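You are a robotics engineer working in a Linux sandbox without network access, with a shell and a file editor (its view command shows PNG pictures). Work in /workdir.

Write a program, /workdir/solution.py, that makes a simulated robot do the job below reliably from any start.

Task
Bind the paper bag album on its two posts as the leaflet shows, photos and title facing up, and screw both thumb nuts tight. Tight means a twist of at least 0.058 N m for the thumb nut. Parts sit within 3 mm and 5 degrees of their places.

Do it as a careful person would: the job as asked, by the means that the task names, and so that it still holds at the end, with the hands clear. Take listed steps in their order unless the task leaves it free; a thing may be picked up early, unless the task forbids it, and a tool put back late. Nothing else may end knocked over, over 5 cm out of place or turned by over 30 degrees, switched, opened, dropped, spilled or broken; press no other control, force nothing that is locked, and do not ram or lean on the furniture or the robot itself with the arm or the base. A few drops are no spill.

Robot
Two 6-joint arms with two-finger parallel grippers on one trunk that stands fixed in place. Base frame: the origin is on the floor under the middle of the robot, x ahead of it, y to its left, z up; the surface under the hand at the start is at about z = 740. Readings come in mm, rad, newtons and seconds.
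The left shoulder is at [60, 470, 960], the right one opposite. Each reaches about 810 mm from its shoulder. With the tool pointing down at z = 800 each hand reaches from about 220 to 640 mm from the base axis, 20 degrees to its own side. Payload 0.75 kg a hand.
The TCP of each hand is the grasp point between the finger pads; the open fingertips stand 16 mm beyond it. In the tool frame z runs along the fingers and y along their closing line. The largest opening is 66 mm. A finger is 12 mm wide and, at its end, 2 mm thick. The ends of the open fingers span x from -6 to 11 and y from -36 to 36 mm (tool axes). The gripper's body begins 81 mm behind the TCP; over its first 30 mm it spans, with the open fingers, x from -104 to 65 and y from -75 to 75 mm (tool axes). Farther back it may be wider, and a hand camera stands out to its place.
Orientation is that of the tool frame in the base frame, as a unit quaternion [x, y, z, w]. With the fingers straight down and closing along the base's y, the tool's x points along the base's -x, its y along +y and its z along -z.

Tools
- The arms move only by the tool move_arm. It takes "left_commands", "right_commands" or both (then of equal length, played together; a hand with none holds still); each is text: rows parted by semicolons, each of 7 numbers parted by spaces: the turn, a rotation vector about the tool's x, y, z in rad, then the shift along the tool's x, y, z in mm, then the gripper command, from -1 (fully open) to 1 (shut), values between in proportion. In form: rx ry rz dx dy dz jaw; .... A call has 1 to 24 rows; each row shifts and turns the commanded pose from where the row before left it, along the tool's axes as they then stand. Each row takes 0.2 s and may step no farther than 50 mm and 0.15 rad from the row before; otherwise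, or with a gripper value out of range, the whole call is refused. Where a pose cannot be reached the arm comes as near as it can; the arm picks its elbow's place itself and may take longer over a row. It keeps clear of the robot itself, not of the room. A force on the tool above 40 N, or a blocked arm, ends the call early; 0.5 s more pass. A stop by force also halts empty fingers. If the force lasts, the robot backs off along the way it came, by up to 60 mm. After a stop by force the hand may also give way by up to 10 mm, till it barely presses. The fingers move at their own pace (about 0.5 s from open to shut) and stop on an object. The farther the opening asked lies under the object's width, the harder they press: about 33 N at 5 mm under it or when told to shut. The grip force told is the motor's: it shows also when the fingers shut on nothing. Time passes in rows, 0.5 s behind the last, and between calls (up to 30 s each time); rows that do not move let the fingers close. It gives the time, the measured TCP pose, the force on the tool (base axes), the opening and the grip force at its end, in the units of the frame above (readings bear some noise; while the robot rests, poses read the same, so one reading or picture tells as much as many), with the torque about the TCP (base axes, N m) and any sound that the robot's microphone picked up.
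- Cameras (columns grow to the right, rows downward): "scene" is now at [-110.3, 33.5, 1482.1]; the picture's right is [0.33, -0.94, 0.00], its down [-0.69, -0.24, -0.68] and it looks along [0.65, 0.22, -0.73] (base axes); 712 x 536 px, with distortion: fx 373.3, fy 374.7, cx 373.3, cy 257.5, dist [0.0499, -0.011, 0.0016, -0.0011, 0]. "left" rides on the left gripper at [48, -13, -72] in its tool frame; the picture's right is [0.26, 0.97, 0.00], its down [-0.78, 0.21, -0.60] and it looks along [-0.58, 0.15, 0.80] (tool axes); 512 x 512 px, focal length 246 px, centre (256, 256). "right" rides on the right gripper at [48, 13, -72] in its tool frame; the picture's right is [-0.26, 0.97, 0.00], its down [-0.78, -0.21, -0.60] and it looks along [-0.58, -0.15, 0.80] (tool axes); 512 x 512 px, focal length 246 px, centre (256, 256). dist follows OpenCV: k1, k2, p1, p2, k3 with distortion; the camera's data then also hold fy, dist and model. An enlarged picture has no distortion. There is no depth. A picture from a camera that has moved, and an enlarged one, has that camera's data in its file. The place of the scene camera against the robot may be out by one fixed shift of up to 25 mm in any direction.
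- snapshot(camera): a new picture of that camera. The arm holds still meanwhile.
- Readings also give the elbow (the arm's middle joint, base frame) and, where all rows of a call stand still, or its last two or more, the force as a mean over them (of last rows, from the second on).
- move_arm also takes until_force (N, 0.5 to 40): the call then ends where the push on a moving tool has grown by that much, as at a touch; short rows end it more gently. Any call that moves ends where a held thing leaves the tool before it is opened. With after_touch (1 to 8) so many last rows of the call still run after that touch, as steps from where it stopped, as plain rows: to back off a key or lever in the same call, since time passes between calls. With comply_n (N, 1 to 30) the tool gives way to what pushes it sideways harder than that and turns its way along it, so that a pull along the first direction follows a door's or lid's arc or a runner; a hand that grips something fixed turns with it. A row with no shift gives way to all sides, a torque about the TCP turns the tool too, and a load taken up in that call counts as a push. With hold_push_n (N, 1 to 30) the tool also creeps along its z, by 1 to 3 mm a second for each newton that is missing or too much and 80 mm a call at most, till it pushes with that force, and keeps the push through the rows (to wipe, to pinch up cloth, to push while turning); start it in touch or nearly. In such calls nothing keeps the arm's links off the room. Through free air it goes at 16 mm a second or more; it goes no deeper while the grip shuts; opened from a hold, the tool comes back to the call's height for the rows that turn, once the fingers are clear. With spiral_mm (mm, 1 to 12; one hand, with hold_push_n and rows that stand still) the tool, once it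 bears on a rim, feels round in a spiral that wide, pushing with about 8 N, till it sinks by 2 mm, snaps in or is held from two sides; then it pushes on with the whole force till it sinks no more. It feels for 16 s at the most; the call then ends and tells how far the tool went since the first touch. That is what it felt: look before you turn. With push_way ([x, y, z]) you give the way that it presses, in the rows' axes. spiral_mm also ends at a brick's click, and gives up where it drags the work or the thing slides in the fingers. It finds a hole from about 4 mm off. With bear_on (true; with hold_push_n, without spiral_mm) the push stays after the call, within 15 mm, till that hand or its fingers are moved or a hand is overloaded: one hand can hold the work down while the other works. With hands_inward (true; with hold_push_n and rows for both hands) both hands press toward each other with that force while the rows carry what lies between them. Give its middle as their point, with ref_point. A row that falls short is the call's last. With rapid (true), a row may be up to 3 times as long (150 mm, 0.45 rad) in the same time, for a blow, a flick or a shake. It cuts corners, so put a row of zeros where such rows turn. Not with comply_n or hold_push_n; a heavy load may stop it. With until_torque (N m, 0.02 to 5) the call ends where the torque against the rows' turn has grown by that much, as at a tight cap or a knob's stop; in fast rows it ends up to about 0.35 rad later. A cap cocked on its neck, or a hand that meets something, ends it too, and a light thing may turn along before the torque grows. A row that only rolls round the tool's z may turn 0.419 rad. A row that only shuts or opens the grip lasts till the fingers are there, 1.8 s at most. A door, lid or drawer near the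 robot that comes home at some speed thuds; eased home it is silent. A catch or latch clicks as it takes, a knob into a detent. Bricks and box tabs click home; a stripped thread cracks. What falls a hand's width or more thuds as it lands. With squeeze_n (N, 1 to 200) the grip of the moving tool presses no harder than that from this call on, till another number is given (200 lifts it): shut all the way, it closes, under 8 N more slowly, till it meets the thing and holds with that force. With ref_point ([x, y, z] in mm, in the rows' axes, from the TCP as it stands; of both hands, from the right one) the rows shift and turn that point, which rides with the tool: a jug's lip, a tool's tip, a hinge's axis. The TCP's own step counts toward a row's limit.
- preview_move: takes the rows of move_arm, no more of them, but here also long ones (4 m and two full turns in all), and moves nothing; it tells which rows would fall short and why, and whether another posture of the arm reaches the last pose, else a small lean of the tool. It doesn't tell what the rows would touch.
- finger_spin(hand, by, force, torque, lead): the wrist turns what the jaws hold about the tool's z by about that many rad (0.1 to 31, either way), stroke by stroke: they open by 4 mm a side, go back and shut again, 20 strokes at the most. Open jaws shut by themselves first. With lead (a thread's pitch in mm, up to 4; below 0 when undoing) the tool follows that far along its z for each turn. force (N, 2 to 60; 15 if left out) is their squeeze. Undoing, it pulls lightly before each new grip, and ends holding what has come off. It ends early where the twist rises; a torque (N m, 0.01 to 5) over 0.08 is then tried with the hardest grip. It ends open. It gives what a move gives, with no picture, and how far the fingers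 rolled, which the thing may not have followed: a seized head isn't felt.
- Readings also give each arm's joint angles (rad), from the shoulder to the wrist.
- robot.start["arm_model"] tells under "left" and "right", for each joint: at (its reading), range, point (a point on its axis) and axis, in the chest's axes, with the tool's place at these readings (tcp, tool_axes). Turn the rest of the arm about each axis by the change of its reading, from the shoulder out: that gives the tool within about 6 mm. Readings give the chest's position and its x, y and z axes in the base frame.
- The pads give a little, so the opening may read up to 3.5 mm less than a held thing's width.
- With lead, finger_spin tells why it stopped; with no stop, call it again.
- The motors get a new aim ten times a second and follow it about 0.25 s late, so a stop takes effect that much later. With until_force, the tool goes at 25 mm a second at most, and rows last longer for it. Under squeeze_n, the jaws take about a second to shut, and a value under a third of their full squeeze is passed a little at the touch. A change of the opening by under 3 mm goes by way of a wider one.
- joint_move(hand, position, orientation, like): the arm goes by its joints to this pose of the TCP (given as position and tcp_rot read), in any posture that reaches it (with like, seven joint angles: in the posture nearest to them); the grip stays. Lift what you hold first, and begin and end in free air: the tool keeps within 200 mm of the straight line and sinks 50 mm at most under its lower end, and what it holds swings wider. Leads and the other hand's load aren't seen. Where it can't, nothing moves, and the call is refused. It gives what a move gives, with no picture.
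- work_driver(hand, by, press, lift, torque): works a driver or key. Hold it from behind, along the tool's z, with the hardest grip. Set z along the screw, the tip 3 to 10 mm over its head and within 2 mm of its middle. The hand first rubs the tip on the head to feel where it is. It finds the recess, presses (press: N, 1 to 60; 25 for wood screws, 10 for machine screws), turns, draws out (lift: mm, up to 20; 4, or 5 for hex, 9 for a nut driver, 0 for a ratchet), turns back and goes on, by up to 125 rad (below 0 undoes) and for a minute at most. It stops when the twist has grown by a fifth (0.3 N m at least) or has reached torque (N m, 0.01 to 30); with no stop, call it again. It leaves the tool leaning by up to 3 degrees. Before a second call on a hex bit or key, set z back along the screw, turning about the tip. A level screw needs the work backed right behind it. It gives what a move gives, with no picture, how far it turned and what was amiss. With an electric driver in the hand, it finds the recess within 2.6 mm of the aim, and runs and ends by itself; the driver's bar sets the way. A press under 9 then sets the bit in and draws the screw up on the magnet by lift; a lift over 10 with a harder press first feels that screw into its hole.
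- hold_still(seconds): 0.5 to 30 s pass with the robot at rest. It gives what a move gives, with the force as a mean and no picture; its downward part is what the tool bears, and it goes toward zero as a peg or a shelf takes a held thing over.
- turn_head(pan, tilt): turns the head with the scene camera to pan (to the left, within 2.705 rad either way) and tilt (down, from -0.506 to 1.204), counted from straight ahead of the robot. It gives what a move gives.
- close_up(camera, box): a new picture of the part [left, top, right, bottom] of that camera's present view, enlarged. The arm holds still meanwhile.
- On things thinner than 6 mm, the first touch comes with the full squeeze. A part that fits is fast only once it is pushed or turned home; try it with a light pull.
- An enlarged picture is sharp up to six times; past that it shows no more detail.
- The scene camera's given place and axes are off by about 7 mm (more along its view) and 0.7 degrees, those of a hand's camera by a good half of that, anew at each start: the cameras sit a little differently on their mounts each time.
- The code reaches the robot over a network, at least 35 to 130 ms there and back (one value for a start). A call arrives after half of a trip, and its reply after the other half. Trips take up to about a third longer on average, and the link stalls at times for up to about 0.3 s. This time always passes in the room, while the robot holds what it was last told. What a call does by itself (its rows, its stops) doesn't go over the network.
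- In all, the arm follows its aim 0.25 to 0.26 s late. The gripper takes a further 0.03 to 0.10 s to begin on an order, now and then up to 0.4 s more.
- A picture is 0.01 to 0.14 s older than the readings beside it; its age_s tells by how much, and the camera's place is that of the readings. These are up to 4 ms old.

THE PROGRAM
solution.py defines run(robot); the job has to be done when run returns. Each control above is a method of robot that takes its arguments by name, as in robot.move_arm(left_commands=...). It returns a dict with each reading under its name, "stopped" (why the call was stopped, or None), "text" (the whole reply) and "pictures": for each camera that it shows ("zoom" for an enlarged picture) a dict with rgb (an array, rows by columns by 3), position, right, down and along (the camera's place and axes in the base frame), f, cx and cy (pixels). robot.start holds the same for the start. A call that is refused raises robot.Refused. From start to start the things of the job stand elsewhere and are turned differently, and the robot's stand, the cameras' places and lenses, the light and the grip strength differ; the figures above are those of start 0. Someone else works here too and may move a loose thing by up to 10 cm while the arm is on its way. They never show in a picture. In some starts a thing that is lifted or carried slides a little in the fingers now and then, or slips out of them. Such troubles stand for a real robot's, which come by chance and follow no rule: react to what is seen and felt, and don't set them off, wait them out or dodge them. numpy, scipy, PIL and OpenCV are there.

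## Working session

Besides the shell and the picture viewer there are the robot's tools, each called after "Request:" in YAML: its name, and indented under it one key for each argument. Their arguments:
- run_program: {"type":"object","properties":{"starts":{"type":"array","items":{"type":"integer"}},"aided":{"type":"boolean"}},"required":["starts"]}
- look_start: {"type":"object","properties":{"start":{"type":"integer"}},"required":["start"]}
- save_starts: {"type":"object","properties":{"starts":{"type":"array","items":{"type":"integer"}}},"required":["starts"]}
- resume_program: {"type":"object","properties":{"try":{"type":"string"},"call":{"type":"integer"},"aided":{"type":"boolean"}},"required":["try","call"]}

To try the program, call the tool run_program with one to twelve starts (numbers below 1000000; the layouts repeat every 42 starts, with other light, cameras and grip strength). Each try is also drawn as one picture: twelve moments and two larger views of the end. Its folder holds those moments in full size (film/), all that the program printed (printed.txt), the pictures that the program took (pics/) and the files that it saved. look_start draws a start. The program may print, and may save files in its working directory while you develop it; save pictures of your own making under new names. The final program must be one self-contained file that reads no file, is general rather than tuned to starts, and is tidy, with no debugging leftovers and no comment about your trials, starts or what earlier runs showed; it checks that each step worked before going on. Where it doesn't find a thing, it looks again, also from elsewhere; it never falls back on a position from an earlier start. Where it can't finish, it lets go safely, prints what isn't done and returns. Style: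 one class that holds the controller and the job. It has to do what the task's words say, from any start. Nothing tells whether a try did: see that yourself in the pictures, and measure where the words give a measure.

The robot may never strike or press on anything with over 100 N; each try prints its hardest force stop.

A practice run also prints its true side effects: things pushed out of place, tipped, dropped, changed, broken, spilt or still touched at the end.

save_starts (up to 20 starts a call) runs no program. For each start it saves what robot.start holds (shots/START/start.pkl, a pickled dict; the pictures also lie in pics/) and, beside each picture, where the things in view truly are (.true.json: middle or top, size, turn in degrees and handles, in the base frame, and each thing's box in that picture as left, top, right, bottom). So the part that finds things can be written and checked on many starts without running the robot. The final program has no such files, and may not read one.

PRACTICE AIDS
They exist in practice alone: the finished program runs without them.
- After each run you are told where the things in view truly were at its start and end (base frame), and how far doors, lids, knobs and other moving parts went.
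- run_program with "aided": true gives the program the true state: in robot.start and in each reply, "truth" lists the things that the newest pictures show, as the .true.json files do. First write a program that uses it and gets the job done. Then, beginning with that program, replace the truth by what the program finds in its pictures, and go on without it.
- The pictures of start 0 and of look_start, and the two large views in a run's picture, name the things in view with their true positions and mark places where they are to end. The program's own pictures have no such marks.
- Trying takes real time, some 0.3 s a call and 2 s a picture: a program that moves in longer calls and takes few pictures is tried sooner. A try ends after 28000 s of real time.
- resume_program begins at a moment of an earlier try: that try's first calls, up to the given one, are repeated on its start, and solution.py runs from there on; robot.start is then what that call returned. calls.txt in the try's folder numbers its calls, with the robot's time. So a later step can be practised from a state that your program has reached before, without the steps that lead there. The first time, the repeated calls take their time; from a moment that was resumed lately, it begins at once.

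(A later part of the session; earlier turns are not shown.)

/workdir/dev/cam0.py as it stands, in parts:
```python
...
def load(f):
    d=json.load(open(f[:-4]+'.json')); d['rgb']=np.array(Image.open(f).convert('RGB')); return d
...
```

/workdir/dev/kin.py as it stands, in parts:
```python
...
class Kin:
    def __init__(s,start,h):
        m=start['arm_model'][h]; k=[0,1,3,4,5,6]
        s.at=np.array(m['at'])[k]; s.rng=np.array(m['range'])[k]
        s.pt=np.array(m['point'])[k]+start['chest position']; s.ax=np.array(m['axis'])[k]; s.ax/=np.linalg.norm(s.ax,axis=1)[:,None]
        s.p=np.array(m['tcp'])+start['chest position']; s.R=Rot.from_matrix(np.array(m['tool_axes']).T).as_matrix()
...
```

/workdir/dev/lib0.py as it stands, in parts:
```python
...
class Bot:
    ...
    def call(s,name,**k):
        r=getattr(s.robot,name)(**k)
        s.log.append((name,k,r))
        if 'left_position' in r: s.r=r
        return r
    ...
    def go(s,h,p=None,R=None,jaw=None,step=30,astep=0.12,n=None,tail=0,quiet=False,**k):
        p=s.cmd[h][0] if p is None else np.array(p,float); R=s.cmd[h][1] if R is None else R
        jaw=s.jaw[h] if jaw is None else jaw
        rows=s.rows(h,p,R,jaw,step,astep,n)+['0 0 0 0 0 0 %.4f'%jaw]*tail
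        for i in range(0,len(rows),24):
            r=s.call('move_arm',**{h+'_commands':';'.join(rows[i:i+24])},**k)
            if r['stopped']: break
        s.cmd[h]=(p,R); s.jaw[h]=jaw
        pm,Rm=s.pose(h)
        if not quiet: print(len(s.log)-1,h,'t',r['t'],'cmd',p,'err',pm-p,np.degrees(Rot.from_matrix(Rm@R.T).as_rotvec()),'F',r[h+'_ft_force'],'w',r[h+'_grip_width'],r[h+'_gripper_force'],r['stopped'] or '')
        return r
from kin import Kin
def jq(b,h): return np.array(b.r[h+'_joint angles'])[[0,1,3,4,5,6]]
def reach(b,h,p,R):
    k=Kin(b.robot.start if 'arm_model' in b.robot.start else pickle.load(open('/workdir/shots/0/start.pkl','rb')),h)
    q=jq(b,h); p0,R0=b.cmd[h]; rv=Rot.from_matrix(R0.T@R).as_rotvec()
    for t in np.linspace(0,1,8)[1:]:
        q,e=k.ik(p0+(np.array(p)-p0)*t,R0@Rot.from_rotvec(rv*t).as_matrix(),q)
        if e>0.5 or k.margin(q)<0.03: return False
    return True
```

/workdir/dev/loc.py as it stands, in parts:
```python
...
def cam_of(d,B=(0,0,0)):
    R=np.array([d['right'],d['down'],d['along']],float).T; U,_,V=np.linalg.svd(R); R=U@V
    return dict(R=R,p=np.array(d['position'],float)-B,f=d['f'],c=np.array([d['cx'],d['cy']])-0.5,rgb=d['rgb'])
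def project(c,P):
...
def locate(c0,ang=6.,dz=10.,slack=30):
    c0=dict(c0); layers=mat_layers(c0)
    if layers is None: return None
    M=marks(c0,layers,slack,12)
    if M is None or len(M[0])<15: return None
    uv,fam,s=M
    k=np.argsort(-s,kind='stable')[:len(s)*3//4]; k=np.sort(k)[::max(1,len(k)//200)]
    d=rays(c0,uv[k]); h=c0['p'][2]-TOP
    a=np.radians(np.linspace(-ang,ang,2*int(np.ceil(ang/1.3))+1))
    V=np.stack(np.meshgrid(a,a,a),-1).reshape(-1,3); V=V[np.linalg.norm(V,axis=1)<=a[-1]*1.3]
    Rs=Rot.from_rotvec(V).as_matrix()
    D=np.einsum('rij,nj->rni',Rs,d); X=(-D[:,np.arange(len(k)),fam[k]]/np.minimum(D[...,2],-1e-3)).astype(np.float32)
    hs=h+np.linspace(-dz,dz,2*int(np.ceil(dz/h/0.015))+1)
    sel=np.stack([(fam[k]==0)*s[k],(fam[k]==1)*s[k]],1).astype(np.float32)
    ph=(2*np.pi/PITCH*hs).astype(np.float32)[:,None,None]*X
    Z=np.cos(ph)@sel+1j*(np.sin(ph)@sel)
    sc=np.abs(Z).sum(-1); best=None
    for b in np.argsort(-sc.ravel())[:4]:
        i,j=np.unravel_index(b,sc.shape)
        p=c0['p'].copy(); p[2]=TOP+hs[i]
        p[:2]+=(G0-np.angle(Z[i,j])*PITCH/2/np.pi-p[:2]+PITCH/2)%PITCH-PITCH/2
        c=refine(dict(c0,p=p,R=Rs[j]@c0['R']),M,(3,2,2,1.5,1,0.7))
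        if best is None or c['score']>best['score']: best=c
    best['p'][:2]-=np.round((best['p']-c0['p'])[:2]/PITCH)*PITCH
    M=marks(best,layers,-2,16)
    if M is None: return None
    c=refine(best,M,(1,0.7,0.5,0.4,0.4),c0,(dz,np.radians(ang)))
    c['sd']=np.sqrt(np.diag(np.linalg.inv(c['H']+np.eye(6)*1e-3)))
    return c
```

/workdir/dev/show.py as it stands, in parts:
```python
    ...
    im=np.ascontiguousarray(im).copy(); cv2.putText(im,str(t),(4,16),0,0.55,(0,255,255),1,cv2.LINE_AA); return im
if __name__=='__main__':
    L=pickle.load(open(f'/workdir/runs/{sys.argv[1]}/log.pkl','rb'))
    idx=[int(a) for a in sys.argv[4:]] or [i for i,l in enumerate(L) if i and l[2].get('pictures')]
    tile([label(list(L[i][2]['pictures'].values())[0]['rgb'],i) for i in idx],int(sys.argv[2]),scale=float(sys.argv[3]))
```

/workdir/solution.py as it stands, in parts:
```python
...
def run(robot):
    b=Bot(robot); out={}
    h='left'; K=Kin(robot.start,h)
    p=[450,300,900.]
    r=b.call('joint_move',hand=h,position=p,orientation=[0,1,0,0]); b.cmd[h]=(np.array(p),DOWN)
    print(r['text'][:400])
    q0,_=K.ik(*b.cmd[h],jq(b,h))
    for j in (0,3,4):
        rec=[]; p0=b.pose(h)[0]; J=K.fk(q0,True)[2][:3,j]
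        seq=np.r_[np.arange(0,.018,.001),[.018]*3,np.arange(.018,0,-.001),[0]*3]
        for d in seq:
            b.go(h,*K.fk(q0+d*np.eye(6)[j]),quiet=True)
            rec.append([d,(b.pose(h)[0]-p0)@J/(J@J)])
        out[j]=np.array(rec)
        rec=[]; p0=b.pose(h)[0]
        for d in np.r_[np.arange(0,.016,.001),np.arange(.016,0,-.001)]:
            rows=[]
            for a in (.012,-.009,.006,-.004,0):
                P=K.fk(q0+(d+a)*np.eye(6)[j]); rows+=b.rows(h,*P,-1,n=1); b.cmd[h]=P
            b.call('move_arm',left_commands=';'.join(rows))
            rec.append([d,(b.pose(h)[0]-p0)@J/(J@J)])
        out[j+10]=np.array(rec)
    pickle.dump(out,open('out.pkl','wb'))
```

```bash
mkdir -p /workdir/src && cd /workdir/src && cat > 00_head.py <<'E'
"""Binds a paper bag album on its two posts with a two-armed robot.

All places are in mm in the board's frame: x and y from the middle of the
cutting board, z as in the robot's base frame.
"""
from types import SimpleNamespace

import cv2
import numpy as np
from scipy.spatial.transform import Rotation

X, Y, Z = np.eye(3)
DOWN = np.diag([-1.0, 1.0, -1.0])

# The arms.
UPPER_ARM, FOREARM, HAND = np.array([59.55, 0.0, 300.0]), 300.0, 199.7
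JOINT_LOW = np.array([-3.0, -1.7, 0.42, -2.98, 0.25, -2.98])
JOINT_HIGH = np.array([3.0, 1.16, 2.9, 2.98, 2.12, 2.98])
OPENING = 66.0

# What is estimated for each arm: joint offsets, sag under weight, the camera's seat,
# the board's place and turn, and small joint offsets that hold only nearby.
OFFSET, SAG, SEAT, SEAT_TURN = slice(0, 6), slice(6, 10), slice(10, 13), slice(13, 16)
ORIGIN, YAW, NEARBY = slice(16, 19), 19, slice(20, 26)
SPREAD = np.r_[[0.04] * 6, [0.004] * 4, [4.0] * 3, [0.008] * 3, 15.0, 15.0, 1.0, 0.01, [0.001] * 6]

# The board and the grid printed on it, whose lines stray a little from their pitch.
TABLE, MAT, BOARD = 740.0, 758.0, np.array([165.0, 345.0])
PITCH, GRID = 25.4, np.array([0.0, 12.7])
STRAY = np.zeros((2, 41))
STRAY[0, 14:27] = [-.18, .03, .03, .08, -.13, .13, .15, .14, -.02, .19, -.18, -.18, -.36]
STRAY[1, 7:33] = [-.07, .12, -.33, -.22, -.02, .2, -.13, .02, .24, .46, -.14, .01, .21,
                  -.16, -.34, .06, -.31, -.09, -.21, .11, -.03, .17, -.07, .16, .01, .21]
#CONST


def turn(vector):
    """Rotation matrices from rotation vectors."""
    return Rotation.from_rotvec(np.array(vector, float)).as_matrix()


def turn_of(matrix):
    """Rotation vectors from rotation matrices."""
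    return Rotation.from_matrix(np.array(matrix)).as_rotvec()


def about(axis, angle):
    """Rotation matrices about a unit axis, for an angle or an array of angles."""
    k = np.cross(np.eye(3), axis)
    angle = np.asarray(angle, float)[..., None, None]
    return np.eye(3) + np.sin(angle) * k + (1 - np.cos(angle)) * (k @ k)


def norm(vector):
    return np.linalg.norm(vector, axis=-1)


def unit(vector):
    return vector / norm(vector)[..., None]


def apply(matrix, vector):
    return np.einsum('...ij,...j->...i', matrix, vector)


def lattice(*axes):
    """All combinations of the given values, one to a row."""
    return np.stack(np.meshgrid(*axes, indexing='ij'), -1).reshape(-1, len(axes)).astype(float)


def project(view, points):
    local = (np.asarray(points, float) - view.p) @ view.R
    return local[..., :2] / np.maximum(local[..., 2:], 1e-3) * view.f + view.c


def rays(view, pixels):
    flat = (np.asarray(pixels, float) - view.c) / view.f
    return np.concatenate([flat, np.ones_like(flat[..., :1])], -1) @ view.R.T


def at_height(view, pixels, z):
    """Where the rays through these pixels meet a level plane."""
    way = rays(view, pixels)
    return view.p + way * ((z - view.p[2]) / np.minimum(way[..., 2:], -1e-6))


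def in_view(view, points, margin=0):
    pixels = project(view, points)
    size = np.array(view.rgb.shape[1::-1])
    ahead = (np.asarray(points) - view.p) @ view.R[:, 2] > 5
    return ahead & (pixels > margin).all(-1) & (pixels < size - 1 - margin).all(-1)


def flatten(view, image, corner, across, down, size, how=cv2.INTER_LINEAR):
    """The picture as it lies on a plane: pixel (i, j) shows corner + i * across + j * down."""
    lens = np.array([[view.f, 0, view.c[0]], [0, view.f, view.c[1]], [0, 0, 1]])
    matrix = lens @ view.R.T @ np.stack([across, down, np.asarray(corner) - view.p], 1)
    return cv2.warpPerspective(image, matrix, tuple(int(n) for n in size), flags=how | cv2.WARP_INVERSE_MAP)


def changed(thing, **values):
    return SimpleNamespace(**{**vars(thing), **values})
#FUNC
E
cat > 10_arm.py <<'E'
class Part:
    # ------------------------------------------------------------------ the arms

    def new_arm(self, name):
        start = self.robot.start
        arm = SimpleNamespace(
            name=name, side=-1.0 if name == 'left' else 1.0,
            shoulder=np.array(start['arm_model'][name]['point'][1]) + np.round(start['chest position']),
            state=np.zeros(26), doubt=np.diag(SPREAD ** 2), aim=None, way=np.ones(6),
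            trim=np.zeros((2, 6)), jaw=-1.0, load=None)
        arm.state[SAG] = 0.005
        arm.fixed_at = self.joints(arm)
        _, _, tcp, axes = self.chain(arm, arm.fixed_at)
        view = self.view_of(start['pictures'][name])
        arm.camera = changed(view, p=(view.p - tcp) @ axes, R=axes.T @ view.R)
        return arm

    def call(self, control, **arguments):
        reply = getattr(self.robot, control)(**arguments)
        if 'left_position' in reply:
            self.now = reply
        return reply

    @staticmethod
    def chain(arm, q):
        """Elbow, wrist, TCP and tool axes of the ideal arm, in the base frame."""
        q = np.asarray(q)
        waist = about(Z, arm.side * q[..., 0])
        elbow = arm.shoulder + waist @ about(Y, q[..., 1]) @ UPPER_ARM
        fore = waist @ about(Y, q[..., 1] + q[..., 2])
        wrist = elbow + FOREARM * fore[..., 2]
        axes = fore @ about(Z, arm.side * q[..., 3]) @ about(Y, q[..., 4]) @ about(Z, arm.side * q[..., 5])
        return elbow, wrist, wrist + HAND * axes[..., 2], axes

    @staticmethod
    def unchain(arm, tcp, axes):
        """Joint angles of the ideal arm for poses in the base frame; out of reach it is stretched."""
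        wrist = tcp - HAND * axes[..., 2] - arm.shoulder
        upper, crook = norm(UPPER_ARM), np.arctan2(UPPER_ARM[0], UPPER_ARM[2])
        heading = np.arctan2(wrist[..., 1], wrist[..., 0])
        bend = np.arccos(np.clip((norm(wrist) ** 2 - upper ** 2 - FOREARM ** 2) / (2 * upper * FOREARM), -1, 1))
        lean = (np.arctan2(norm(wrist[..., :2]), wrist[..., 2])
                - np.arctan2(FOREARM * np.sin(bend), upper + FOREARM * np.cos(bend)))
        rest = about(Y, -lean - bend) @ about(Z, -heading) @ axes
        return np.stack([arm.side * heading, lean - crook, bend + crook,
                         arm.side * np.arctan2(rest[..., 1, 2], rest[..., 0, 2]),
                         np.arccos(np.clip(rest[..., 2, 2], -1, 1)),
                         arm.side * np.arctan2(rest[..., 2, 1], -rest[..., 2, 0])], -1)

    @staticmethod
    def weights(arm, q):
        """How hard gravity turns the shoulder, the elbow and the first two wrist joints; about 1 at most."""
        fore = q[..., 1] + q[..., 2]
        pitch = np.sin(fore) * np.cos(q[..., 4]) * np.cos(q[..., 3]) + np.cos(fore) * np.sin(q[..., 4])
        hand = np.sin(fore) * np.cos(q[..., 4]) + np.cos(fore) * np.sin(q[..., 4]) * np.cos(q[..., 3])
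        elbow = 0.8 * np.sin(fore) + 0.2 * hand
        return np.stack([0.6 * np.sin(q[..., 1] + 0.2) + 0.4 * elbow, elbow,
                         -np.sin(fore) * np.sin(q[..., 4]) * np.sin(q[..., 3]), pitch], -1)

    def joints(self, arm):
        """The joint readings, refined by the finer reading of the TCP's place."""
        q = np.array(self.now[arm.name + '_joint angles'])[[0, 1, 3, 4, 5, 6]]
        tcp = self.chain(arm, q + np.vstack([np.zeros(6), 1e-5 * np.eye(6)]))[2]
        slope = (tcp[1:] - tcp[0]).T / 1e-5
        miss = self.now[arm.name + '_position'] - tcp[0]
        return q + slope.T @ np.linalg.solve(slope @ slope.T + 300.0 ** 2 * np.eye(3), miss)

    def bending(self, arm, q, state):
        """What the true joint angles have beyond those that are read."""
        extra = state[..., OFFSET] + state[..., NEARBY] + 0 * q
        extra[..., 1:5] += state[..., SAG] * self.weights(arm, q)
        return extra

    def links(self, arm, q, state=None):
        """The true elbow, wrist, TCP and tool axes at these readings, in the board's frame."""
        state = arm.state if state is None else state
        *points, axes = self.chain(arm, q + self.bending(arm, q, state))
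        back = about(Z, -state[..., YAW])
        return [apply(back, point - state[..., ORIGIN]) for point in points] + [back @ axes]

    def pose(self, arm, q=None):
        return self.links(arm, self.joints(arm) if q is None else q)[2:]

    def solve(self, arm, tcp, axes):
        """The readings at which the tool truly has these poses."""
        forth = about(Z, arm.state[YAW])
        q = self.unchain(arm, apply(forth, np.asarray(tcp, float)) + arm.state[ORIGIN], forth @ axes)
        return q - self.bending(arm, q - arm.state[OFFSET], arm.state)

    def lag(self, arm, q, way):
        """How far each joint comes to rest from its command, under weight and friction."""
        weight = np.r_[0.0, self.weights(arm, q), 0.0]
        sag = np.array([0, 0.010, 0.002, 0, 0, 0]) * weight
        band = np.array([0.003, 0.008, 0.009, 0.004, 0.004, 0.004]) + np.array([0, 0.016, 0, 0, 0, 0]) * abs(weight)
        return sag - way * band + np.where(way > 0, *arm.trim)

    def take_up(self, arm):
        """Commands the pose where the arm stands, so that its command is known again."""
        q = self.joints(arm)
        arm.aim = q - self.lag(arm, q, np.zeros(6)) + arm.trim[1]
        _, _, tcp, axes = self.chain(arm, arm.aim)
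        self.call('joint_move', hand=arm.name, position=tcp.tolist(),
                  orientation=Rotation.from_matrix(axes).as_quat().tolist(), like=np.insert(arm.aim, 2, 0).tolist())

    def send(self, arm, aims, jaws=None, **options):
        """Plays joint commands as rows of the tool; tells whether all of them were played."""
        jaws = [arm.jaw] * len(aims) if jaws is None else jaws
        rows, last = [], arm.aim
        for aim, jaw in zip(aims, jaws):
            _, _, ends, axes = self.chain(arm, np.array([last, aim]))
            count = int(max(norm(ends[1] - ends[0]) / 47, norm(turn_of(axes[0].T @ axes[1])) / 0.14)) + 1
            steps = np.linspace(last, aim, count + 1)
            _, _, tcp, axes = self.chain(arm, steps)
            for i in range(count):
                row = [*turn_of(axes[i].T @ axes[i + 1]), *((tcp[i + 1] - tcp[i]) @ axes[i]), jaw]
                rows.append((' '.join('%.6f' % value for value in row), steps[i + 1], jaw))
            last = aim
        for first in range(0, len(rows), 24):
            some = rows[first:first + 24]
            reply = self.call('move_arm', **{arm.name + '_commands': ';'.join(row[0] for row in some)}, **options)
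            _, arm.aim, arm.jaw = some[-1]
            if reply['stopped'] or 'out of reach' in reply['text']:
                arm.aim = self.joints(arm)
                return False
        return True

    def follow(self, arm, path, pace=1.0, jaw=None, learn=True, **options):
        """Moves along finely spaced joint readings, leading each joint by its lag."""
        path = np.vstack([self.joints(arm), path])
        _, _, tcp, axes = self.chain(arm, path)
        cost = np.max([norm(np.diff(tcp, axis=0)) / 35, abs(np.diff(path, axis=0)).max(1) / 0.14,
                       norm(turn_of(axes[:-1].transpose(0, 2, 1) @ axes[1:])) / 0.11], 0)
        cost = np.r_[0, np.cumsum(cost + 1e-9)] / pace
        count = int(cost[-1]) + 1
        shares = np.r_[0.4, np.ones(count - 1), 0.4] if count > 1 else np.ones(1)
        marks = np.cumsum(shares) / shares.sum() * cost[-1]
        points = np.stack([np.interp(marks, cost, joint) for joint in path.T], 1)
        aims, last, way, moved = [], path[0], arm.way, np.zeros(6, bool)
        for point in points:
            moves = abs(point - last) > 4e-4
            way, last, moved = np.where(moves, np.sign(point - last), way), np.where(moves, point, last), moved | moves
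            aims.append(np.where(moved, point - self.lag(arm, point, way), arm.aim))
        arm.way = way
        done = self.send(arm, aims, None if jaw is None else [jaw] * len(aims), **options)
        if done and learn:
            miss = np.clip(self.joints(arm) - points[-1], -0.01, 0.01) * moved
            arm.trim[(way < 0).astype(int), np.arange(6)] += np.array([0.7, 0.8, 0.8, 0.3, 0.3, 0.3]) * miss
            arm.trim = np.clip(arm.trim, -0.015, 0.015)
        return done

    def line(self, arm, start, end, count=24):
        """Joint readings along the straight way between two poses."""
        share = np.linspace(0, 1, count + 1)[1:, None]
        axes = start[1] @ turn(share * turn_of(start[1].T @ end[1]))
        return self.solve(arm, start[0] + share * (np.asarray(end[0]) - start[0]), axes)

    def glide(self, arm, tcp, axes=None, **options):
        start = self.pose(arm)
        return self.follow(arm, self.line(arm, start, (tcp, start[1] if axes is None else axes)), **options)

    def settle(self, arm, tcp, axes, point=np.zeros(3), within=(0.5, 0.5, 0.8), slant=0.012, tries=5):
        """Corrects the pose till a point that rides with the tool is at its place; gives what is left."""
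        goal = np.asarray(tcp) + axes @ point
        for attempt in range(tries + 1):
            q = self.joints(arm)
            places, frames = self.pose(arm, q + np.vstack([np.zeros(6), 1e-5 * np.eye(6)]))
            places = places + frames @ point
            miss, skew = goal - places[0], turn_of(axes @ frames[0].T)
            if (abs(miss) < within).all() and norm(skew) < slant or attempt == tries:
                return miss
            slope = np.hstack([places[1:] - places[0], turn_of(frames[1:] @ frames[0].T)]).T / 1e-5
            if norm(skew) < slant:
                step = np.r_[np.linalg.solve(slope[:3, :3], miss), np.zeros(3)]
            else:
                step = np.linalg.solve(slope, np.r_[miss, skew])
            self.follow(arm, [q + step])

    def set_jaws(self, arm, width, rows=3, **options):
        self.send(arm, [arm.aim] * rows, [1 - 2 * width / OPENING] * rows, **options)
        return self.now[arm.name + '_grip_width']
E
cat > 20_see.py <<'E'
class Part:
    # ------------------------------------------------- finding a camera's place

    @staticmethod
    def view_of(picture):
        left, _, right = np.linalg.svd(np.array([picture['right'], picture['down'], picture['along']], float).T)
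        return SimpleNamespace(p=np.array(picture['position'], float), R=left @ right, f=picture['f'],
                               c=np.array([picture['cx'], picture['cy']]) - 0.5, rgb=picture['rgb'])

    def camera_pose(self, arm, q=None, state=None):
        state = arm.state if state is None else state
        _, _, tcp, axes = self.links(arm, self.joints(arm) if q is None else q, state)
        return tcp + apply(axes, arm.camera.p + state[..., SEAT]), axes @ turn(state[..., SEAT_TURN]) @ arm.camera.R

    def look(self, arm, fix=True):
        """A picture of the hand's camera, with the arm's model corrected by the grid in it."""
        view = self.view_of(self.call('snapshot', camera=arm.name)['pictures'][arm.name])
        view.p, view.R = self.camera_pose(arm)
        view.fixed = fix and self.fix_arm(arm, view)
        view.p, view.R = self.camera_pose(arm)
        return view

    def zoom(self, arm, points, margin):
        """An enlarged picture of these points, with so many mm round them."""
        p, R = self.camera_pose(arm)
        whole = changed(arm.camera, p=p, R=R)
        pixels = project(whole, points).reshape(-1, 2)
        half = np.ptp(pixels, axis=0).max() / 2 + margin * whole.f / ((np.asarray(points) - p) @ R[:, 2]).min()
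        half = np.clip(half, 43, 255)
        middle = np.clip((pixels.min(0) + pixels.max(0)) / 2, half, 512 - half)
        box = np.round(np.r_[middle - half, middle + half]).astype(int).tolist()
        view = self.view_of(self.call('close_up', camera=arm.name, box=box)['pictures']['zoom'])
        given = self.chain(arm, self.joints(arm))[3] @ arm.camera.R
        skew = given.T @ view.R
        return changed(view, p=p, R=R @ skew if norm(turn_of(skew)) > 0.01 else R)

    def update(self, arm, slope, miss, weight):
        """One step of the Kalman filter over the arm's model."""
        gain = arm.doubt @ slope.T @ np.linalg.solve(np.eye(len(miss)) + weight @ slope @ arm.doubt @ slope.T, weight)
        arm.state = arm.state + gain @ miss
        arm.doubt = arm.doubt - gain @ slope @ arm.doubt
        arm.doubt = (arm.doubt + arm.doubt.T) / 2

    def fix_arm(self, arm, view):
        """Corrects the arm's model by where the grid shows its camera to be."""
        q = self.joints(arm)
        keep = np.ones(26)
        keep[NEARBY] = np.exp(-norm(q - arm.fixed_at) / 0.6 - 0.02)
        arm.state, arm.fixed_at = arm.state * keep, q
        arm.doubt = arm.doubt * np.outer(keep, keep) + np.diag((1 - keep ** 2) * SPREAD ** 2)
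        found = None
        for _ in range(3):
            nudges = np.vstack([np.zeros(26), np.diag(SPREAD) * 1e-3])
            places, frames = self.camera_pose(arm, q, arm.state + nudges)
            slope = np.hstack([places[1:] - places[0], turn_of(frames[1:] @ frames[0].T)]).T / (SPREAD * 1e-3)
            doubt = slope @ arm.doubt @ slope.T
            if found is None:
                spread = np.sqrt(np.diag(doubt))
                found = self.locate(changed(view, p=places[0], R=frames[0]), min(3 * spread[3:].max() + 0.005, 0.14),
                                    min(3 * spread[2] + 1, 25))
                if found is None:
                    return False
                if spread[:2].max() > 3.5 and not self.count_squares(found):
                    return False
                floor = np.diag([0.15 ** 2] * 3 + [0.0006 ** 2] * 3)
                noise = np.linalg.inv(found.weight + 1e-6 * np.eye(6)) * 2 + floor
                state, before = arm.state, arm.doubt
            miss = np.r_[found.p - places[0], turn_of(found.R @ frames[0].T)] + slope @ (arm.state - state)
            self.surprise = miss @ np.linalg.solve(slope @ before @ slope.T + noise, miss)
            arm.state, arm.doubt = state, before
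            if self.surprise > 60:
                return False
            self.update(arm, slope, miss, np.linalg.inv(noise))
        return True

    def count_squares(self, view):
        return True

    @staticmethod
    def mat_layers(view):
        """The picture's log brightness, and where it shows the bare mat."""
        soft = cv2.GaussianBlur(view.rgb.astype(np.float32), (0, 0), 2.0)
        logs = np.log(soft + 8)
        tint = logs[..., [0, 2]] - logs[..., 1:2]
        spots = lattice(np.arange(-160, 161, 5), np.arange(-170, 341, 5), [MAT])
        spots = spots[in_view(view, spots) & (abs(spots[:, :2] - [40, 0]) > [75, 80]).any(1)]
        u, v = np.round(project(view, spots)).astype(int).T
        likely = (soft[v, u, 1] > 45) & (tint[v, u, 0] < 0.3) & (tint[v, u, 1] > -0.55)
        if likely.sum() < 12:
            return None
        tints = tint[v[likely], u[likely]]
        tints = tints[::max(1, len(tints) // 400)]
        alike = (abs(tints[:, None] - tints) < [0.02, 0.035]).all(-1)
        view.mat_tint = tints[alike[alike.sum(1).argmax()]].mean(0)
        grey = np.log(view.rgb.astype(np.float32).mean(-1) + 12)
        smooth, square = cv2.GaussianBlur(grey, (0, 0), 1.2), np.ones((7, 7), np.uint8)
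        mat = (abs(tint - view.mat_tint) < [0.065, 0.1]).all(-1) & (soft[..., 1] > 30)
        mat &= cv2.dilate(smooth, square) - cv2.erode(smooth, square) < 0.25
        mat[:2] = mat[-2:] = mat[:, :2] = mat[:, -2:] = False
        return grey, cv2.erode(mat.astype(np.uint8), square[:3, :3])

    @staticmethod
    def grid_marks(view, layers, slack, band):
        """Pixels on the grid's lines, with the axis that each line fixes and its clearness."""
        step = 0.5
        spots = lattice(*[np.arange(-half - slack, half + slack + 1, 5) for half in BOARD], [MAT])
        spots = spots[in_view(view, spots) & (norm(spots - view.p) < 3.5 * (view.p[2] - MAT))]
        if len(spots) < 20:
            return None
        corner, size = spots.min(0), np.ptp(spots, axis=0)[:2] / step + 1
        grain = np.median((spots - view.p) @ view.R[:, 2]) / view.f
        grey = layers[0] if grain > 0.4 else cv2.GaussianBlur(layers[0], (0, 0), 0.2 / grain)
        grey = flatten(view, grey, corner, step * X, step * Y, size)
        mat = flatten(view, layers[1], corner, step * X, step * Y, size, cv2.INTER_NEAREST)
        mat = cv2.erode(mat, np.ones((5, 5), np.uint8)).astype(np.float32)
        taps = np.arange(-7, 8) / 1.8
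        ridge = (1 - taps ** 2) * np.exp(-taps ** 2 / 2)
        ridge -= ridge.mean()
        ridge /= abs(ridge).sum() / 2
        marks, rows = [], int(band / step)
        for axis, (image, mask) in enumerate([(grey, mat), (grey.T, mat.T)]):
            bands = len(image) // rows
            if bands < 1:
                return None
            lines = cv2.filter2D(image, -1, ridge[None].astype(np.float32)) * mask
            lines, mask = [layer[:bands * rows].reshape(bands, rows, -1) for layer in (lines, mask)]
            cover = np.maximum(mask.sum(1), 1)
            profile, middle = lines.sum(1) / cover, (mask * np.arange(rows)[:, None]).sum(1) / cover
            good = cv2.erode((cover > 0.6 * rows).astype(np.uint8), np.ones((1, 3), np.uint8)) > 0
            if good.sum() < 50:
                return None
            noise = 1.48 * np.median(abs(profile[good])) + 5e-4
            peak = good & (profile >= cv2.dilate(profile, np.ones((1, 21), np.uint8))) & (profile > 1.8 * noise)
            peak[:, [0, -1]] = False
            i, j = np.nonzero(peak)
            left, top, right = profile[i, j - 1], profile[i, j], profile[i, j + 1]
            points = np.zeros((len(i), 3))
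            points[:, axis] = j + 0.5 * (left - right) / np.minimum(left + right - 2 * top, -1e-9)
            points[:, 1 - axis] = i * rows + middle[i, j]
            marks.append(np.c_[project(view, corner + points * step), np.full(len(i), axis),
                               np.minimum(top / noise / 6, 1)])
        marks = np.vstack(marks)
        return (marks[:, :2], marks[:, 2].astype(int), marks[:, 3]) if len(marks) >= 15 else None

    @staticmethod
    def fit_grid(view, marks, scales, prior, spread):
        """Moves the camera till the marks lie on the grid's lines."""
        pixels, axis, clear = marks
        each, view = np.arange(len(axis)), changed(view)
        hold = np.diag(np.repeat(spread, 3) ** -2.0)
        for scale in scales:
            points = at_height(view, pixels, MAT)
            way = points - view.p
            line = np.round((points[each, axis] - GRID[axis]) / PITCH)
            miss = points[each, axis] - GRID[axis] - line * PITCH - STRAY[axis, np.clip(line + 20, 0, 40).astype(int)]
            shift = np.eye(3)[axis]
            shift[:, 2] = -way[each, axis] / way[:, 2]
            slope = np.hstack([shift, np.cross(way, shift)])
            noise = np.hypot(0.12, 0.2 * norm(shift) * (way @ view.R[:, 2]) / view.f / clear)
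            weighted = slope.T / (1 + (miss / np.maximum(scale, 2.5 * noise)) ** 2) ** 2 / noise ** 2
            view.weight = weighted @ slope
            drift = np.r_[view.p - prior.p, turn_of(view.R @ prior.R.T)]
            step = -np.linalg.solve(view.weight + hold, weighted @ miss + hold @ drift)
            view.p, view.R = view.p + step[:3], turn(step[3:]) @ view.R
        view.score = clear @ np.exp(-(miss / 0.7) ** 2)
        view.share = view.score / clear.sum()
        return view

    def locate(self, view, angle, height):
        """The camera's pose as the grid shows it, but for whole squares; None if the grid isn't seen."""
        layers = self.mat_layers(view)
        marks = layers and self.grid_marks(view, layers, 30 if angle > 0.03 else 5, 12)
        if marks is None:
            return None
        pixels, axis, clear = marks
        some = np.sort(np.argsort(-clear, kind='stable')[:len(clear) * 3 // 4])[::max(1, len(clear) // 260)]
        turns = lattice(*[np.linspace(-angle, angle, 2 * int(angle / 0.023) + 3)] * 3)
        turns = turn(turns[norm(turns) <= 1.3 * angle])
        ways = np.einsum('rij,nj->rni', turns, rays(view, pixels[some]))
        spans = -ways[:, np.arange(len(some)), axis[some]] / np.minimum(ways[..., 2], -1e-3)
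        above = view.p[2] - MAT
        heights = above + np.linspace(-height, height, 2 * int(height / above / 0.015) + 3)
        phase = (2 * np.pi / PITCH * heights).astype(np.float32)[:, None, None] * spans.astype(np.float32)
        votes = (np.eye(2)[axis[some]] * clear[some, None]).astype(np.float32)
        waves = np.cos(phase) @ votes + 1j * (np.sin(phase) @ votes)
        fits = []
        for rank in np.argsort(-abs(waves).sum(-1).ravel())[:4]:
            i, j = np.unravel_index(rank, waves.shape[:2])
            shift = (GRID - np.angle(waves[i, j]) * PITCH / 2 / np.pi - view.p[:2] + PITCH / 2) % PITCH - PITCH / 2
            guess = changed(view, p=np.r_[view.p[:2] + shift, MAT + heights[i]], R=turns[j] @ view.R)
            fits.append(self.fit_grid(guess, marks, (3, 2, 2, 1.5, 1, 0.7), guess, (10, 0.1)))
        best = max(fits, key=lambda fit: fit.score)
        best.p[:2] -= np.round((best.p - view.p)[:2] / PITCH) * PITCH
        marks = self.grid_marks(best, layers, -2, 16)
        if marks is None:
            return None
        best = self.fit_grid(best, marks, (1, 0.7, 0.5, 0.4, 0.4), best, (10, 0.1))
        best.mat = layers[1]
        return best if best.score > 10 and best.share > 0.55 else None
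E
cat > /workdir/dev/build.py <<'E'
"""Joins /workdir/src into one file with one class."""
import glob,sys,re
def build():
    fs=sorted(glob.glob('/workdir/src/[0-9]*.py')); head=open(fs[0]).read(); body=[]; const=[]; func=[]; tail=''
    for f in fs[1:]:
        t=open(f).read(); pre,b=t.split('class Part:\n',1)
        if '#TAIL\n' in b: b,tail=b.split('#TAIL\n')
        c,_,fn=pre.partition('#FUNC\n')
        if c.strip(): const.append(c.strip('\n'))
        if fn.strip(): func.append(fn.strip('\n'))
        body.append(b.strip('\n'))
    head=head.replace('#CONST\n',''.join('\n'+c+'\n' for c in const)).replace('#FUNC\n',''.join('\n\n'+c+'\n' for c in func))
    return head+'\n\nclass AlbumBinder:\n    """Drives both arms and does the job with them."""\n\n'+'\n\n'.join(body)+'\n'+('\n\n'+tail.lstrip('\n') if tail else '')
if __name__=='__main__': open(sys.argv[1] if len(sys.argv)>1 else '/workdir/dev/core.py','w').write(build())
E
cat > /workdir/src/05_init.py <<'E'
class Part:
    def __init__(self, robot):
        self.robot, self.now = robot, robot.start
        self.left, self.right = self.arms = self.new_arm('left'), self.new_arm('right')
E
cd /workdir; python3 dev/build.py; cat > /tmp/t1.py <<'E'
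import sys; sys.path.insert(0,'/workdir/dev')
from core import *
import pickle,time
np.set_printoptions(precision=2,suppress=True,linewidth=200)
for run in ('007_start8','007_start13','007_start19'):
    L=pickle.load(open(f'/workdir/runs/{run}/log.pkl','rb'))
    class R: start=L[0][2]
    b=AlbumBinder(R)
    B=[t for t in R.start['truth'] if 'board' in t['name']][0]['centre']
    for a in b.arms: a.state[ORIGIN]=[B[0],B[1],0]; a.doubt[16,16]=a.doubt[17,17]=4
    print(run)
    for name,k,r in L[1:]:
        if 'left_position' in r:
            b.now=r
        if name=='snapshot' and k['camera']!='scene':
            a=b.left if k['camera']=='left' else b.right
            v=b.view_of(r['pictures'][a.name]); v.p,v.R=b.camera_pose(a); p0=b.pose(a)[0]; t=time.time(); b.surprise=-1
            ok=b.fix_arm(a,v)
            q=b.joints(a); e=b.chain(a,q)[2]-b.now[a.name+'_position']
            print(a.name[0],ok,'%.1f'%b.surprise,b.pose(a)[0]-p0,e,abs(b.solve(a,*b.pose(a))-q).max().round(4),'%.2f'%(time.time()-t))
    for a in b.arms: print(np.degrees(a.state[:10]),a.state[SEAT],np.degrees(a.state[SEAT_TURN]),a.state[ORIGIN],np.degrees(a.state[YAW]))
E
python3 /tmp/t1.py
```

```text
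007_start8
l True 2.2 [3.49 3.76 1.28] [-0.05  0.02 -0.06] 0.0 0.30
l True 2.1 [ 1.23  1.44 -0.47] [ 0.12 -0.06 -0.16] 0.0 0.07
l True 4.0 [-0.86 -2.78  0.76] [ 0.    0.17 -0.01] 0.0 0.06
l True 3.0 [-1.33 -0.17 -0.42] [ 0.09  0.04 -0.12] 0.0 0.05
l True 2.7 [0.5  0.23 0.63] [-0.05  0.05  0.12] 0.0 0.05
l True 1.9 [-0.21  0.22  0.7 ] [-0.08  0.04 -0.08] 0.0 0.05
l True 2.8 [ 0.13 -0.24  0.27] [ 0.15 -0.07 -0.05] 0.0 0.04
l True 3.9 [-0.41  0.05 -0.91] [-0.07  0.16 -0.06] 0.0 0.05
l True 1.5 [ 0.16  0.28 -0.25] [-0.02 -0.02 -0.04] 0.0 0.05
l True 1.0 [-0.01 -0.41  0.14] [-0.05 -0.08 -0.02] 0.0 0.04
l True 1.0 [ 0.1   0.11 -0.06] [0.11 0.18 0.18] 0.0 0.05
l True 0.4 [-0.1  -0.08  0.13] [0.18 0.04 0.07] 0.0 0.04
l True 2.3 [ 0.3  -0.06  0.69] [-0.02  0.1  -0.06] 0.0 0.04
l True 1.9 [-0.19  0.54 -0.59] [ 0.   -0.09 -0.04] 0.0 0.06
r True 4.3 [-3.19  2.06  9.7 ] [-0.07 -0.01  0.02] 0.0 0.08
r True 1.4 [ 1.79  0.24 -0.18] [-0.07  0.07  0.05] 0.0 0.06
r False -1.0 [0.01 0.07 0.03] [0.27 0.1  0.05] 0.0 0.01
r True 1.4 [0.11 0.24 0.29] [-0.13 -0.19 -0.08] 0.0 0.03
r True 5.2 [ 1.88 -1.42 -3.74] [-0.02  0.04 -0.03] 0.0 0.04
r True 0.6 [-0.13  0.12 -0.01] [-0.12 -0.06 -0.02] 0.0 0.04
r True 3.1 [-0.05  0.24 -2.25] [-0.01  0.08  0.05] 0.0 0.06
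r True 0.8 [0.38 0.01 0.98] [-0.12 -0.15  0.11] 0.0 0.05
r True 2.9 [-0.3   0.17 -0.3 ] [ 0.07  0.09 -0.12] 0.0 0.06
r True 0.5 [ 0.03 -0.06  0.18] [-0.04 -0.13 -0.01] 0.0 0.06
r True 0.8 [ 0.12 -0.03  0.05] [-0.07  0.03  0.01] 0.0 0.07
r True 2.8 [-0.11 -0.2  -0.02] [-0.11 -0.02  0.07] 0.0 0.05
r True 0.8 [0.35 0.07 0.18] [-0.11 -0.02  0.09] 0.0 0.06
r True 1.2 [-0.3   0.25  0.23] [-0.06  0.04 -0.12] 0.0 0.04
[ 0.39 -0.15  0.03 -1.93  1.02  2.43  0.13  0.26  0.07  0.16] [0.75 1.54 0.2 ] [-0.04 -0.18 -0.14] [461.52  83.12  -0.28] 0.09840697175400005
[ 1.05 -0.01 -0.4  -3.14  0.38  2.46  0.16  0.24  0.2   0.14] [ 2.06  1.03 -6.85] [-0.1   0.38  0.09] [463.72  78.04  -0.55] 0.06148419487584771
007_start13
l True 2.4 [-2.64  2.    3.51] [0.03 0.01 0.02] 0.0 0.24
l True 4.7 [3.06 0.61 0.83] [0.08 0.04 0.02] 0.0 0.08
l True 0.9 [ 0.73  0.63 -0.24] [ 0.1   0.08 -0.04] 0.0 0.05
l True 2.2 [ 0.19  0.16 -0.04] [-0.13  0.15  0.1 ] 0.0 0.06
l True 0.9 [-0.28  0.1  -0.59] [ 0.06 -0.07 -0.02] 0.0 0.04
l True 0.6 [-0.2   0.45  0.43] [0.04 0.13 0.08] 0.0 0.04
l True 2.0 [ 0.08 -0.55  0.83] [0.09 0.09 0.04] 0.0 0.05
l True 1.5 [-0.51 -0.02 -0.46] [ 0.1  -0.01 -0.03] 0.0 0.04
l True 4.0 [ 0.75 -0.09  0.33] [ 0.01  0.05 -0.03] 0.0 0.05
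l True 2.2 [0.15 0.09 0.2 ] [-0.08  0.06  0.07] 0.0 0.06
l True 1.9 [ 0.12 -0.04 -0.18] [ 0.04 -0.16 -0.09] 0.0 0.05
l True 0.8 [-0.25 -0.04 -0.27] [ 0.06 -0.05  0.02] 0.0 0.05
l True 1.3 [0.09 0.04 0.27] [-0.09  0.04 -0.04] 0.0 0.06
l True 3.4 [ 0.09  0.2  -0.83] [-0.06 -0.07  0.15] 0.0 0.04
r True 1.1 [-3.22  2.28  1.49] [0.04 0.06 0.04] 0.0 0.16
r True 4.2 [ 4.95 -3.74  0.31] [ 0.03  0.04 -0.01] 0.0 0.03
r True 2.6 [ 0.22 -1.09  2.26] [-0.01  0.03 -0.03] 0.0 0.06
r True 2.6 [-0.27  0.14 -0.01] [ 0.16  0.05 -0.02] 0.0 0.06
r True 1.3 [-0.12  0.32 -0.2 ] [ 0.05 -0.11  0.12] 0.0 0.05
r True 1.2 [0.3  0.01 0.72] [-0.05 -0.2   0.06] 0.0 0.06
r True 1.1 [ 0.34  0.03 -0.26] [ 0.03 -0.11  0.  ] 0.0 0.05
r True 1.2 [-0.15  0.48  0.14] [-0.05  0.01  0.12] 0.0 0.05
r True 0.3 [ 0.27 -0.2  -0.24] [-0.24 -0.11  0.02] 0.0 0.05
r True 1.4 [-0.29  0.02 -0.05] [ 0.22 -0.02  0.03] 0.0 0.04
r True 2.9 [ 0.04  0.02 -0.11] [-0.08  0.03 -0.04] 0.0 0.05
r True 0.5 [0.11 0.01 0.27] [-0.16  0.08 -0.09] 0.0 0.04
r True 2.7 [-0.16 -0.19 -0.37] [0.02 0.13 0.07] 0.0 0.06
r True 4.2 [-0.1   0.22  1.13] [-0.04  0.03 -0.06] 0.0 0.05
[-1.19 -0.29 -0.14  2.74  1.17  1.88  0.1   0.09  0.3   0.18] [ 3.28 -0.54  0.91] [ 0.27 -0.02 -0.08] [464.17  30.11  -0.02] 0.3890220889490368
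[-0.11  0.09 -0.56 -0.27  1.5  -2.49  0.1   0.2   0.19  0.14] [2.34 5.52 2.2 ] [ 0.24 -0.12 -0.18] [463.5   28.54  -0.28] -0.22743383009993184
007_start19
l True 2.2 [ 0.13  1.33 -3.09] [ 0.09 -0.11  0.15] 0.0 0.13
l True 1.4 [0.39 1.92 3.2 ] [-0.05 -0.11 -0.05] 0.0 0.05
l True 3.7 [ 0.39 -2.54  1.53] [-0.02 -0.03  0.01] 0.0 0.05
l True 3.4 [ 0.09  0.19 -0.08] [-0.03  0.05  0.04] 0.0 0.04
l True 1.5 [-0.16 -0.51  0.74] [-0.1   0.1   0.06] 0.0 0.05
l True 1.1 [0.14 0.04 0.09] [ 0.04 -0.21  0.03] 0.0 0.06
l True 0.6 [0.12 0.2  0.05] [-0.   -0.2  -0.02] 0.0 0.04
l True 1.5 [-0.34  0.02 -0.22] [-0.03  0.06  0.04] 0.0 0.04
l True 1.4 [-0.1   0.22 -0.31] [ 0.12 -0.08  0.14] 0.0 0.04
l True 0.6 [-0.12 -0.25  0.3 ] [ 0.06 -0.01  0.09] 0.0 0.05
l True 0.6 [ 0.03  0.27 -0.22] [ 0.08 -0.09  0.09] 0.0 0.06
l True 0.3 [ 0.07 -0.14  0.28] [-0.15  0.02  0.09] 0.0 0.06
l True 0.5 [-0.05 -0.25  0.35] [0.06 0.01 0.07] 0.0 0.04
l True 0.3 [ 0.1   0.22 -0.2 ] [ 0.15 -0.07 -0.  ] 0.0 0.05
r True 1.5 [-0.17 -4.24  0.33] [-0.04 -0.04 -0.06] 0.0 0.19
r True 1.4 [0.17 2.79 1.47] [-0.01 -0.07  0.12] 0.0 0.05
r True 1.7 [0.12 0.17 0.26] [ 0.2  -0.    0.02] 0.0 0.06
r True 2.6 [ 0.35 -0.04  1.35] [-0.07 -0.19 -0.05] 0.0 0.06
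r True 0.4 [ 0.05  0.03 -0.22] [-0.16 -0.07  0.18] 0.0 0.04
r True 2.1 [-0.09  0.5   1.09] [ 0.06 -0.15 -0.08] 0.0 0.05
r True 0.3 [ 0.08 -0.08 -0.01] [0.09 0.05 0.06] 0.0 0.05
r True 0.9 [-0.07  0.07 -0.14] [-0.06  0.11  0.1 ] 0.0 0.04
r True 1.4 [ 0.05 -0.1   0.26] [-0.02  0.06 -0.04] 0.0 0.04
r True 1.8 [ 0.32  0.04 -0.17] [-0.16  0.01  0.05] 0.0 0.05
r False -1.0 [-0.24  0.01 -0.16] [0.1  0.08 0.05] 0.0 0.01
r True 0.9 [ 0.26  0.14 -0.  ] [ 0.01 -0.04 -0.02] 0.0 0.06
r True 1.6 [-0.09 -0.04 -0.32] [-0.06 -0.12  0.11] 0.0 0.04
r True 0.5 [0.03 0.   0.13] [-0.11  0.17 -0.13] 0.0 0.05
[-0.08 -0.18  0.07 -0.29  0.58 -3.04  0.09  0.19  0.1   0.13] [-3.47  2.01  5.82] [-0.12  0.18  0.11] [463.51 -18.45   0.1 ] 0.1416164851349193
[-0.57 -0.14 -0.24  1.1   1.03 -1.89  0.15  0.27  0.1   0.18] [ 1.51 -2.18  2.42] [-0.06  0.36 -0.05] [463.73 -20.88  -0.06] -0.2677922391161862
```

```bash
cd /workdir; sed -i 's/^SPREAD = .*/SPREAD = np.r_[0.016, 0.008, 0.01, 0.04, 0.025, 0.045, [0.002] * 4, [4.0] * 3, [0.006] * 3,\n               15.0, 15.0, 1.0, 0.01, [0.0009] * 6]/' src/00_head.py; sed -i 's/arm.state\[SAG\] = 0.005/arm.state[SAG] = 0.003/' src/10_arm.py; python3 dev/build.py
cat > dev/devbot.py <<'E'
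import sys,pickle,os,time
from core import *
from PIL import Image
np.set_printoptions(precision=2,suppress=True,linewidth=200)
D=np.radians
class Dev(AlbumBinder):
    def __init__(s,robot,resume=None):
        s.n=0; s.log=[]; s.truth=robot.start.get('truth'); s.out=open('out.txt','w',buffering=1)
        if resume:
            s.__dict__.update(pickle.load(open(resume,'rb'))); s.robot=robot
            if 'left_position' in robot.start: s.now=robot.start
        else: super().__init__(robot)
    def say(s,*a): print(s.n,*a,file=s.out)
    def call(s,control,**k):
        r=super().call(control,**k); s.n+=1
        if r.get('truth'): s.truth=r['truth']
        s.log.append((s.n,control,k,{a:b for a,b in r.items() if a!='pictures'},[(a.aim,a.state) for a in s.arms]))
        if r['stopped'] or 'reach' in r['text']: s.say('STOP',r['stopped'],r['text'][:200].replace('\n',' | '))
        return r
    def keep(s,view,name):
        pickle.dump(view,open('v%04d_%s.pkl'%(s.n,name),'wb')); return view
    def look(s,arm,*a,**k):
        s.surprise=-1; p0=s.pose(arm)[0]; v=super().look(arm,*a,**k); s.say('look',arm.name,v.fixed,'%.1f'%s.surprise,s.pose(arm)[0]-p0)
        v.q=s.joints(arm); v.tool=s.pose(arm); return s.keep(v,arm.name)
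    def zoom(s,arm,*a,**k):
        v=super().zoom(arm,*a,**k); v.tool=s.pose(arm); return s.keep(v,arm.name+'z')
    def check(s,name):
        pickle.dump({k:v for k,v in s.__dict__.items() if k not in('robot','out','log')},open('ck_%s.pkl'%name,'wb')); s.say('CHECK',name); s.save()
    def save(s): pickle.dump(s.log,open('log.pkl','wb'))
    def true(s,name):
        return [dict(t,at=np.array(t['centre'])-s.B) for t in s.truth if name in t['name']]
    def aided_origin(s):
        B=[t for t in s.truth if 'board' in t['name']][0]['centre']; s.B=np.array([B[0],B[1],0.])
        for a in s.arms: a.state[ORIGIN]=s.B-[1.5,0,0]; a.doubt[16,16]=a.doubt[17,17]=4
    def jump(s,arm,p,R,**k):
        q=s.solve(arm,np.array(p,float),R)
        if (q<JOINT_LOW).any() or (q>JOINT_HIGH).any(): s.say('LIMIT',p,q); return False
        return s.follow(arm,np.linspace(s.joints(arm),q,40)[1:],**k)
    def count_squares(s,v): return True
    def state(s,arm,tag=''):
        p,R=s.pose(arm); n=arm.name
        s.say(tag,n,'t',s.now['t'],p,'z',R[:,2],'w',s.now[n+'_grip_width'],s.now[n+'_gripper_force'],'F',s.now[n+'_ft_force'])
    def scene_zoom(s,P,mm,name='scene'):
        c=s.view_of(s.robot.start['pictures']['scene']) if not hasattr(s,'scam') else s.scam
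        s.scam=c
        u=project(c,np.array(P)+s.B); h=mm*c.f/norm(np.array(P)+s.B-c.p)
        v=s.view_of(s.call('close_up',camera='scene',box=[int(u[0]-h*1.33),int(u[1]-h),int(u[0]+h*1.33),int(u[1]+h)])['pictures']['zoom'])
        v.p=v.p-s.B; return s.keep(v,name)
E
cat > solution.py <<'E'
import sys; sys.path.insert(0,'/workdir/dev')
from devbot import *
def run(robot):
    b=Dev(robot); b.aided_origin(); L,R=b.arms
    for a in b.arms: b.take_up(a)
    b.jump(R,[-120,-420,1000],DOWN)
    for p,yaw,t in (([-40,200,900],0,0),([-40,180,880],-60,20),([-20,220,860],50,15)):
        b.jump(L,p,about(Z,D(yaw))@about(Y,-D(t))@DOWN); b.look(L); b.state(L)
    # gripper shape
    P=np.array([-40,-60,930.]); c=b.view_of(robot.start['pictures']['scene']); w=unit(P+b.B-c.p); z=unit(np.cross(w,Z))
    for k,y in enumerate((w,np.cross(w,z),-w,-np.cross(w,z))):
        Rm=np.stack([np.cross(y,z),y,z],1)
        if b.jump(L,P,Rm):
            b.settle(L,P,Rm); v=b.scene_zoom(P-80*z,130); v.tool=b.pose(L); b.keep(v,'shape')
            v=b.scene_zoom(P-20*z,70); v.tool=b.pose(L); b.keep(v,'shape')
    # posts
    posts=np.array([[5,53,850],[75,53,850.]])
    for p,Rm in (([40,53,900],DOWN),([40,110,880],about(X,-D(35))@about(Z,D(-90))@DOWN)):
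        b.jump(L,p,Rm); b.look(L); b.zoom(L,posts,20); b.zoom(L,posts[:1]-[0,0,12],15)
    # fine placing
    rng=np.random.default_rng(0); P=np.array([0,180,860.]); Rm=about(Y,-D(30))@DOWN; b.jump(L,P,Rm)
    for i in range(16):
        g=P+rng.normal(0,[6,6,6]); e=[]
        b.glide(L,g,Rm); e.append(b.settle(L,g,Rm,tries=0))
        for k in range(4):
            if (abs(e[-1])<[.5,.5,.8]).all(): break
            e.append(b.settle(L,g,Rm,tries=1))
        b.say('fine',*e)
    b.say(L.trim*1000)
    b.save()
E
```

```text
(no output)
```

Request:
run_program:
  starts: [0]
  aided: true

```text
start 0: the program ran to its end; ended at 102 s after 105 calls; force stops 0; side effects: none; picture: runs/010_start0/film.png
truly, at the start (base frame, mm): paper bag page middle [521.0, -55.0, 819.0], turned -180.0 degrees; spacer strip middle [541.0, 306.0, 760.0], turned -132.0 degrees; paper bag page middle [347.0, -55.0, 819.0], turned -180.0 degrees; spacer strip middle [349.0, 260.0, 760.0], turned -75.0 degrees; paper bag page middle [463.0, -55.0, 819.0], turned -180.0 degrees; spacer strip middle [400.0, 401.0, 760.0], turned -74.0 degrees; paper bag page middle [405.0, -55.0, 819.0], turned -180.0 degrees; spacer strip middle [520.0, 486.0, 770.0], turned -90.0 degrees; floral front cover middle [582.0, -55.0, 822.0], turned -22.0 degrees; thumb nut middle [527.0, 52.0, 765.0], turned -136.0 degrees; thumb nut middle [388.0, 97.0, 765.0], turned 17.0 degrees; post-bound back cover middle [505.0, 180.0, 826.0], turned -90.0 degrees; binding project board middle [465.0, 180.0, 774.0], turned -90.0 degrees
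truly, at the end (base frame, mm): paper bag page middle [520.0, -55.0, 819.0], turned -180.0 degrees; spacer strip middle [541.0, 306.0, 760.0], turned -132.0 degrees; paper bag page middle [346.0, -55.0, 819.0], turned -180.0 degrees; spacer strip middle [349.0, 260.0, 760.0], turned -75.0 degrees; paper bag page middle [462.0, -55.0, 819.0], turned -180.0 degrees; spacer strip middle [400.0, 401.0, 760.0], turned -74.0 degrees; paper bag page middle [404.0, -55.0, 819.0], turned -180.0 degrees; spacer strip middle [520.0, 486.0, 770.0], turned -90.0 degrees; floral front cover middle [582.0, -55.0, 822.0], turned -24.0 degrees; thumb nut middle [527.0, 52.0, 765.0], turned -136.0 degrees; thumb nut middle [388.0, 97.0, 765.0], turned 17.0 degrees; post-bound back cover middle [504.0, 180.0, 826.0], turned -90.0 degrees; binding project board middle [465.0, 180.0, 774.0], turned -90.0 degrees; cloth middle [674.0, 683.0, 746.0], its own corners [[536.0, 786.0, 743.0], [535.0, 578.0, 745.0], [825.0, 603.0, 741.0], [811.0, 742.0, 741.0]], 59% lying open; album binding leaflet middle [792.0, 123.0, 873.0], turned -90.0 degrees
```

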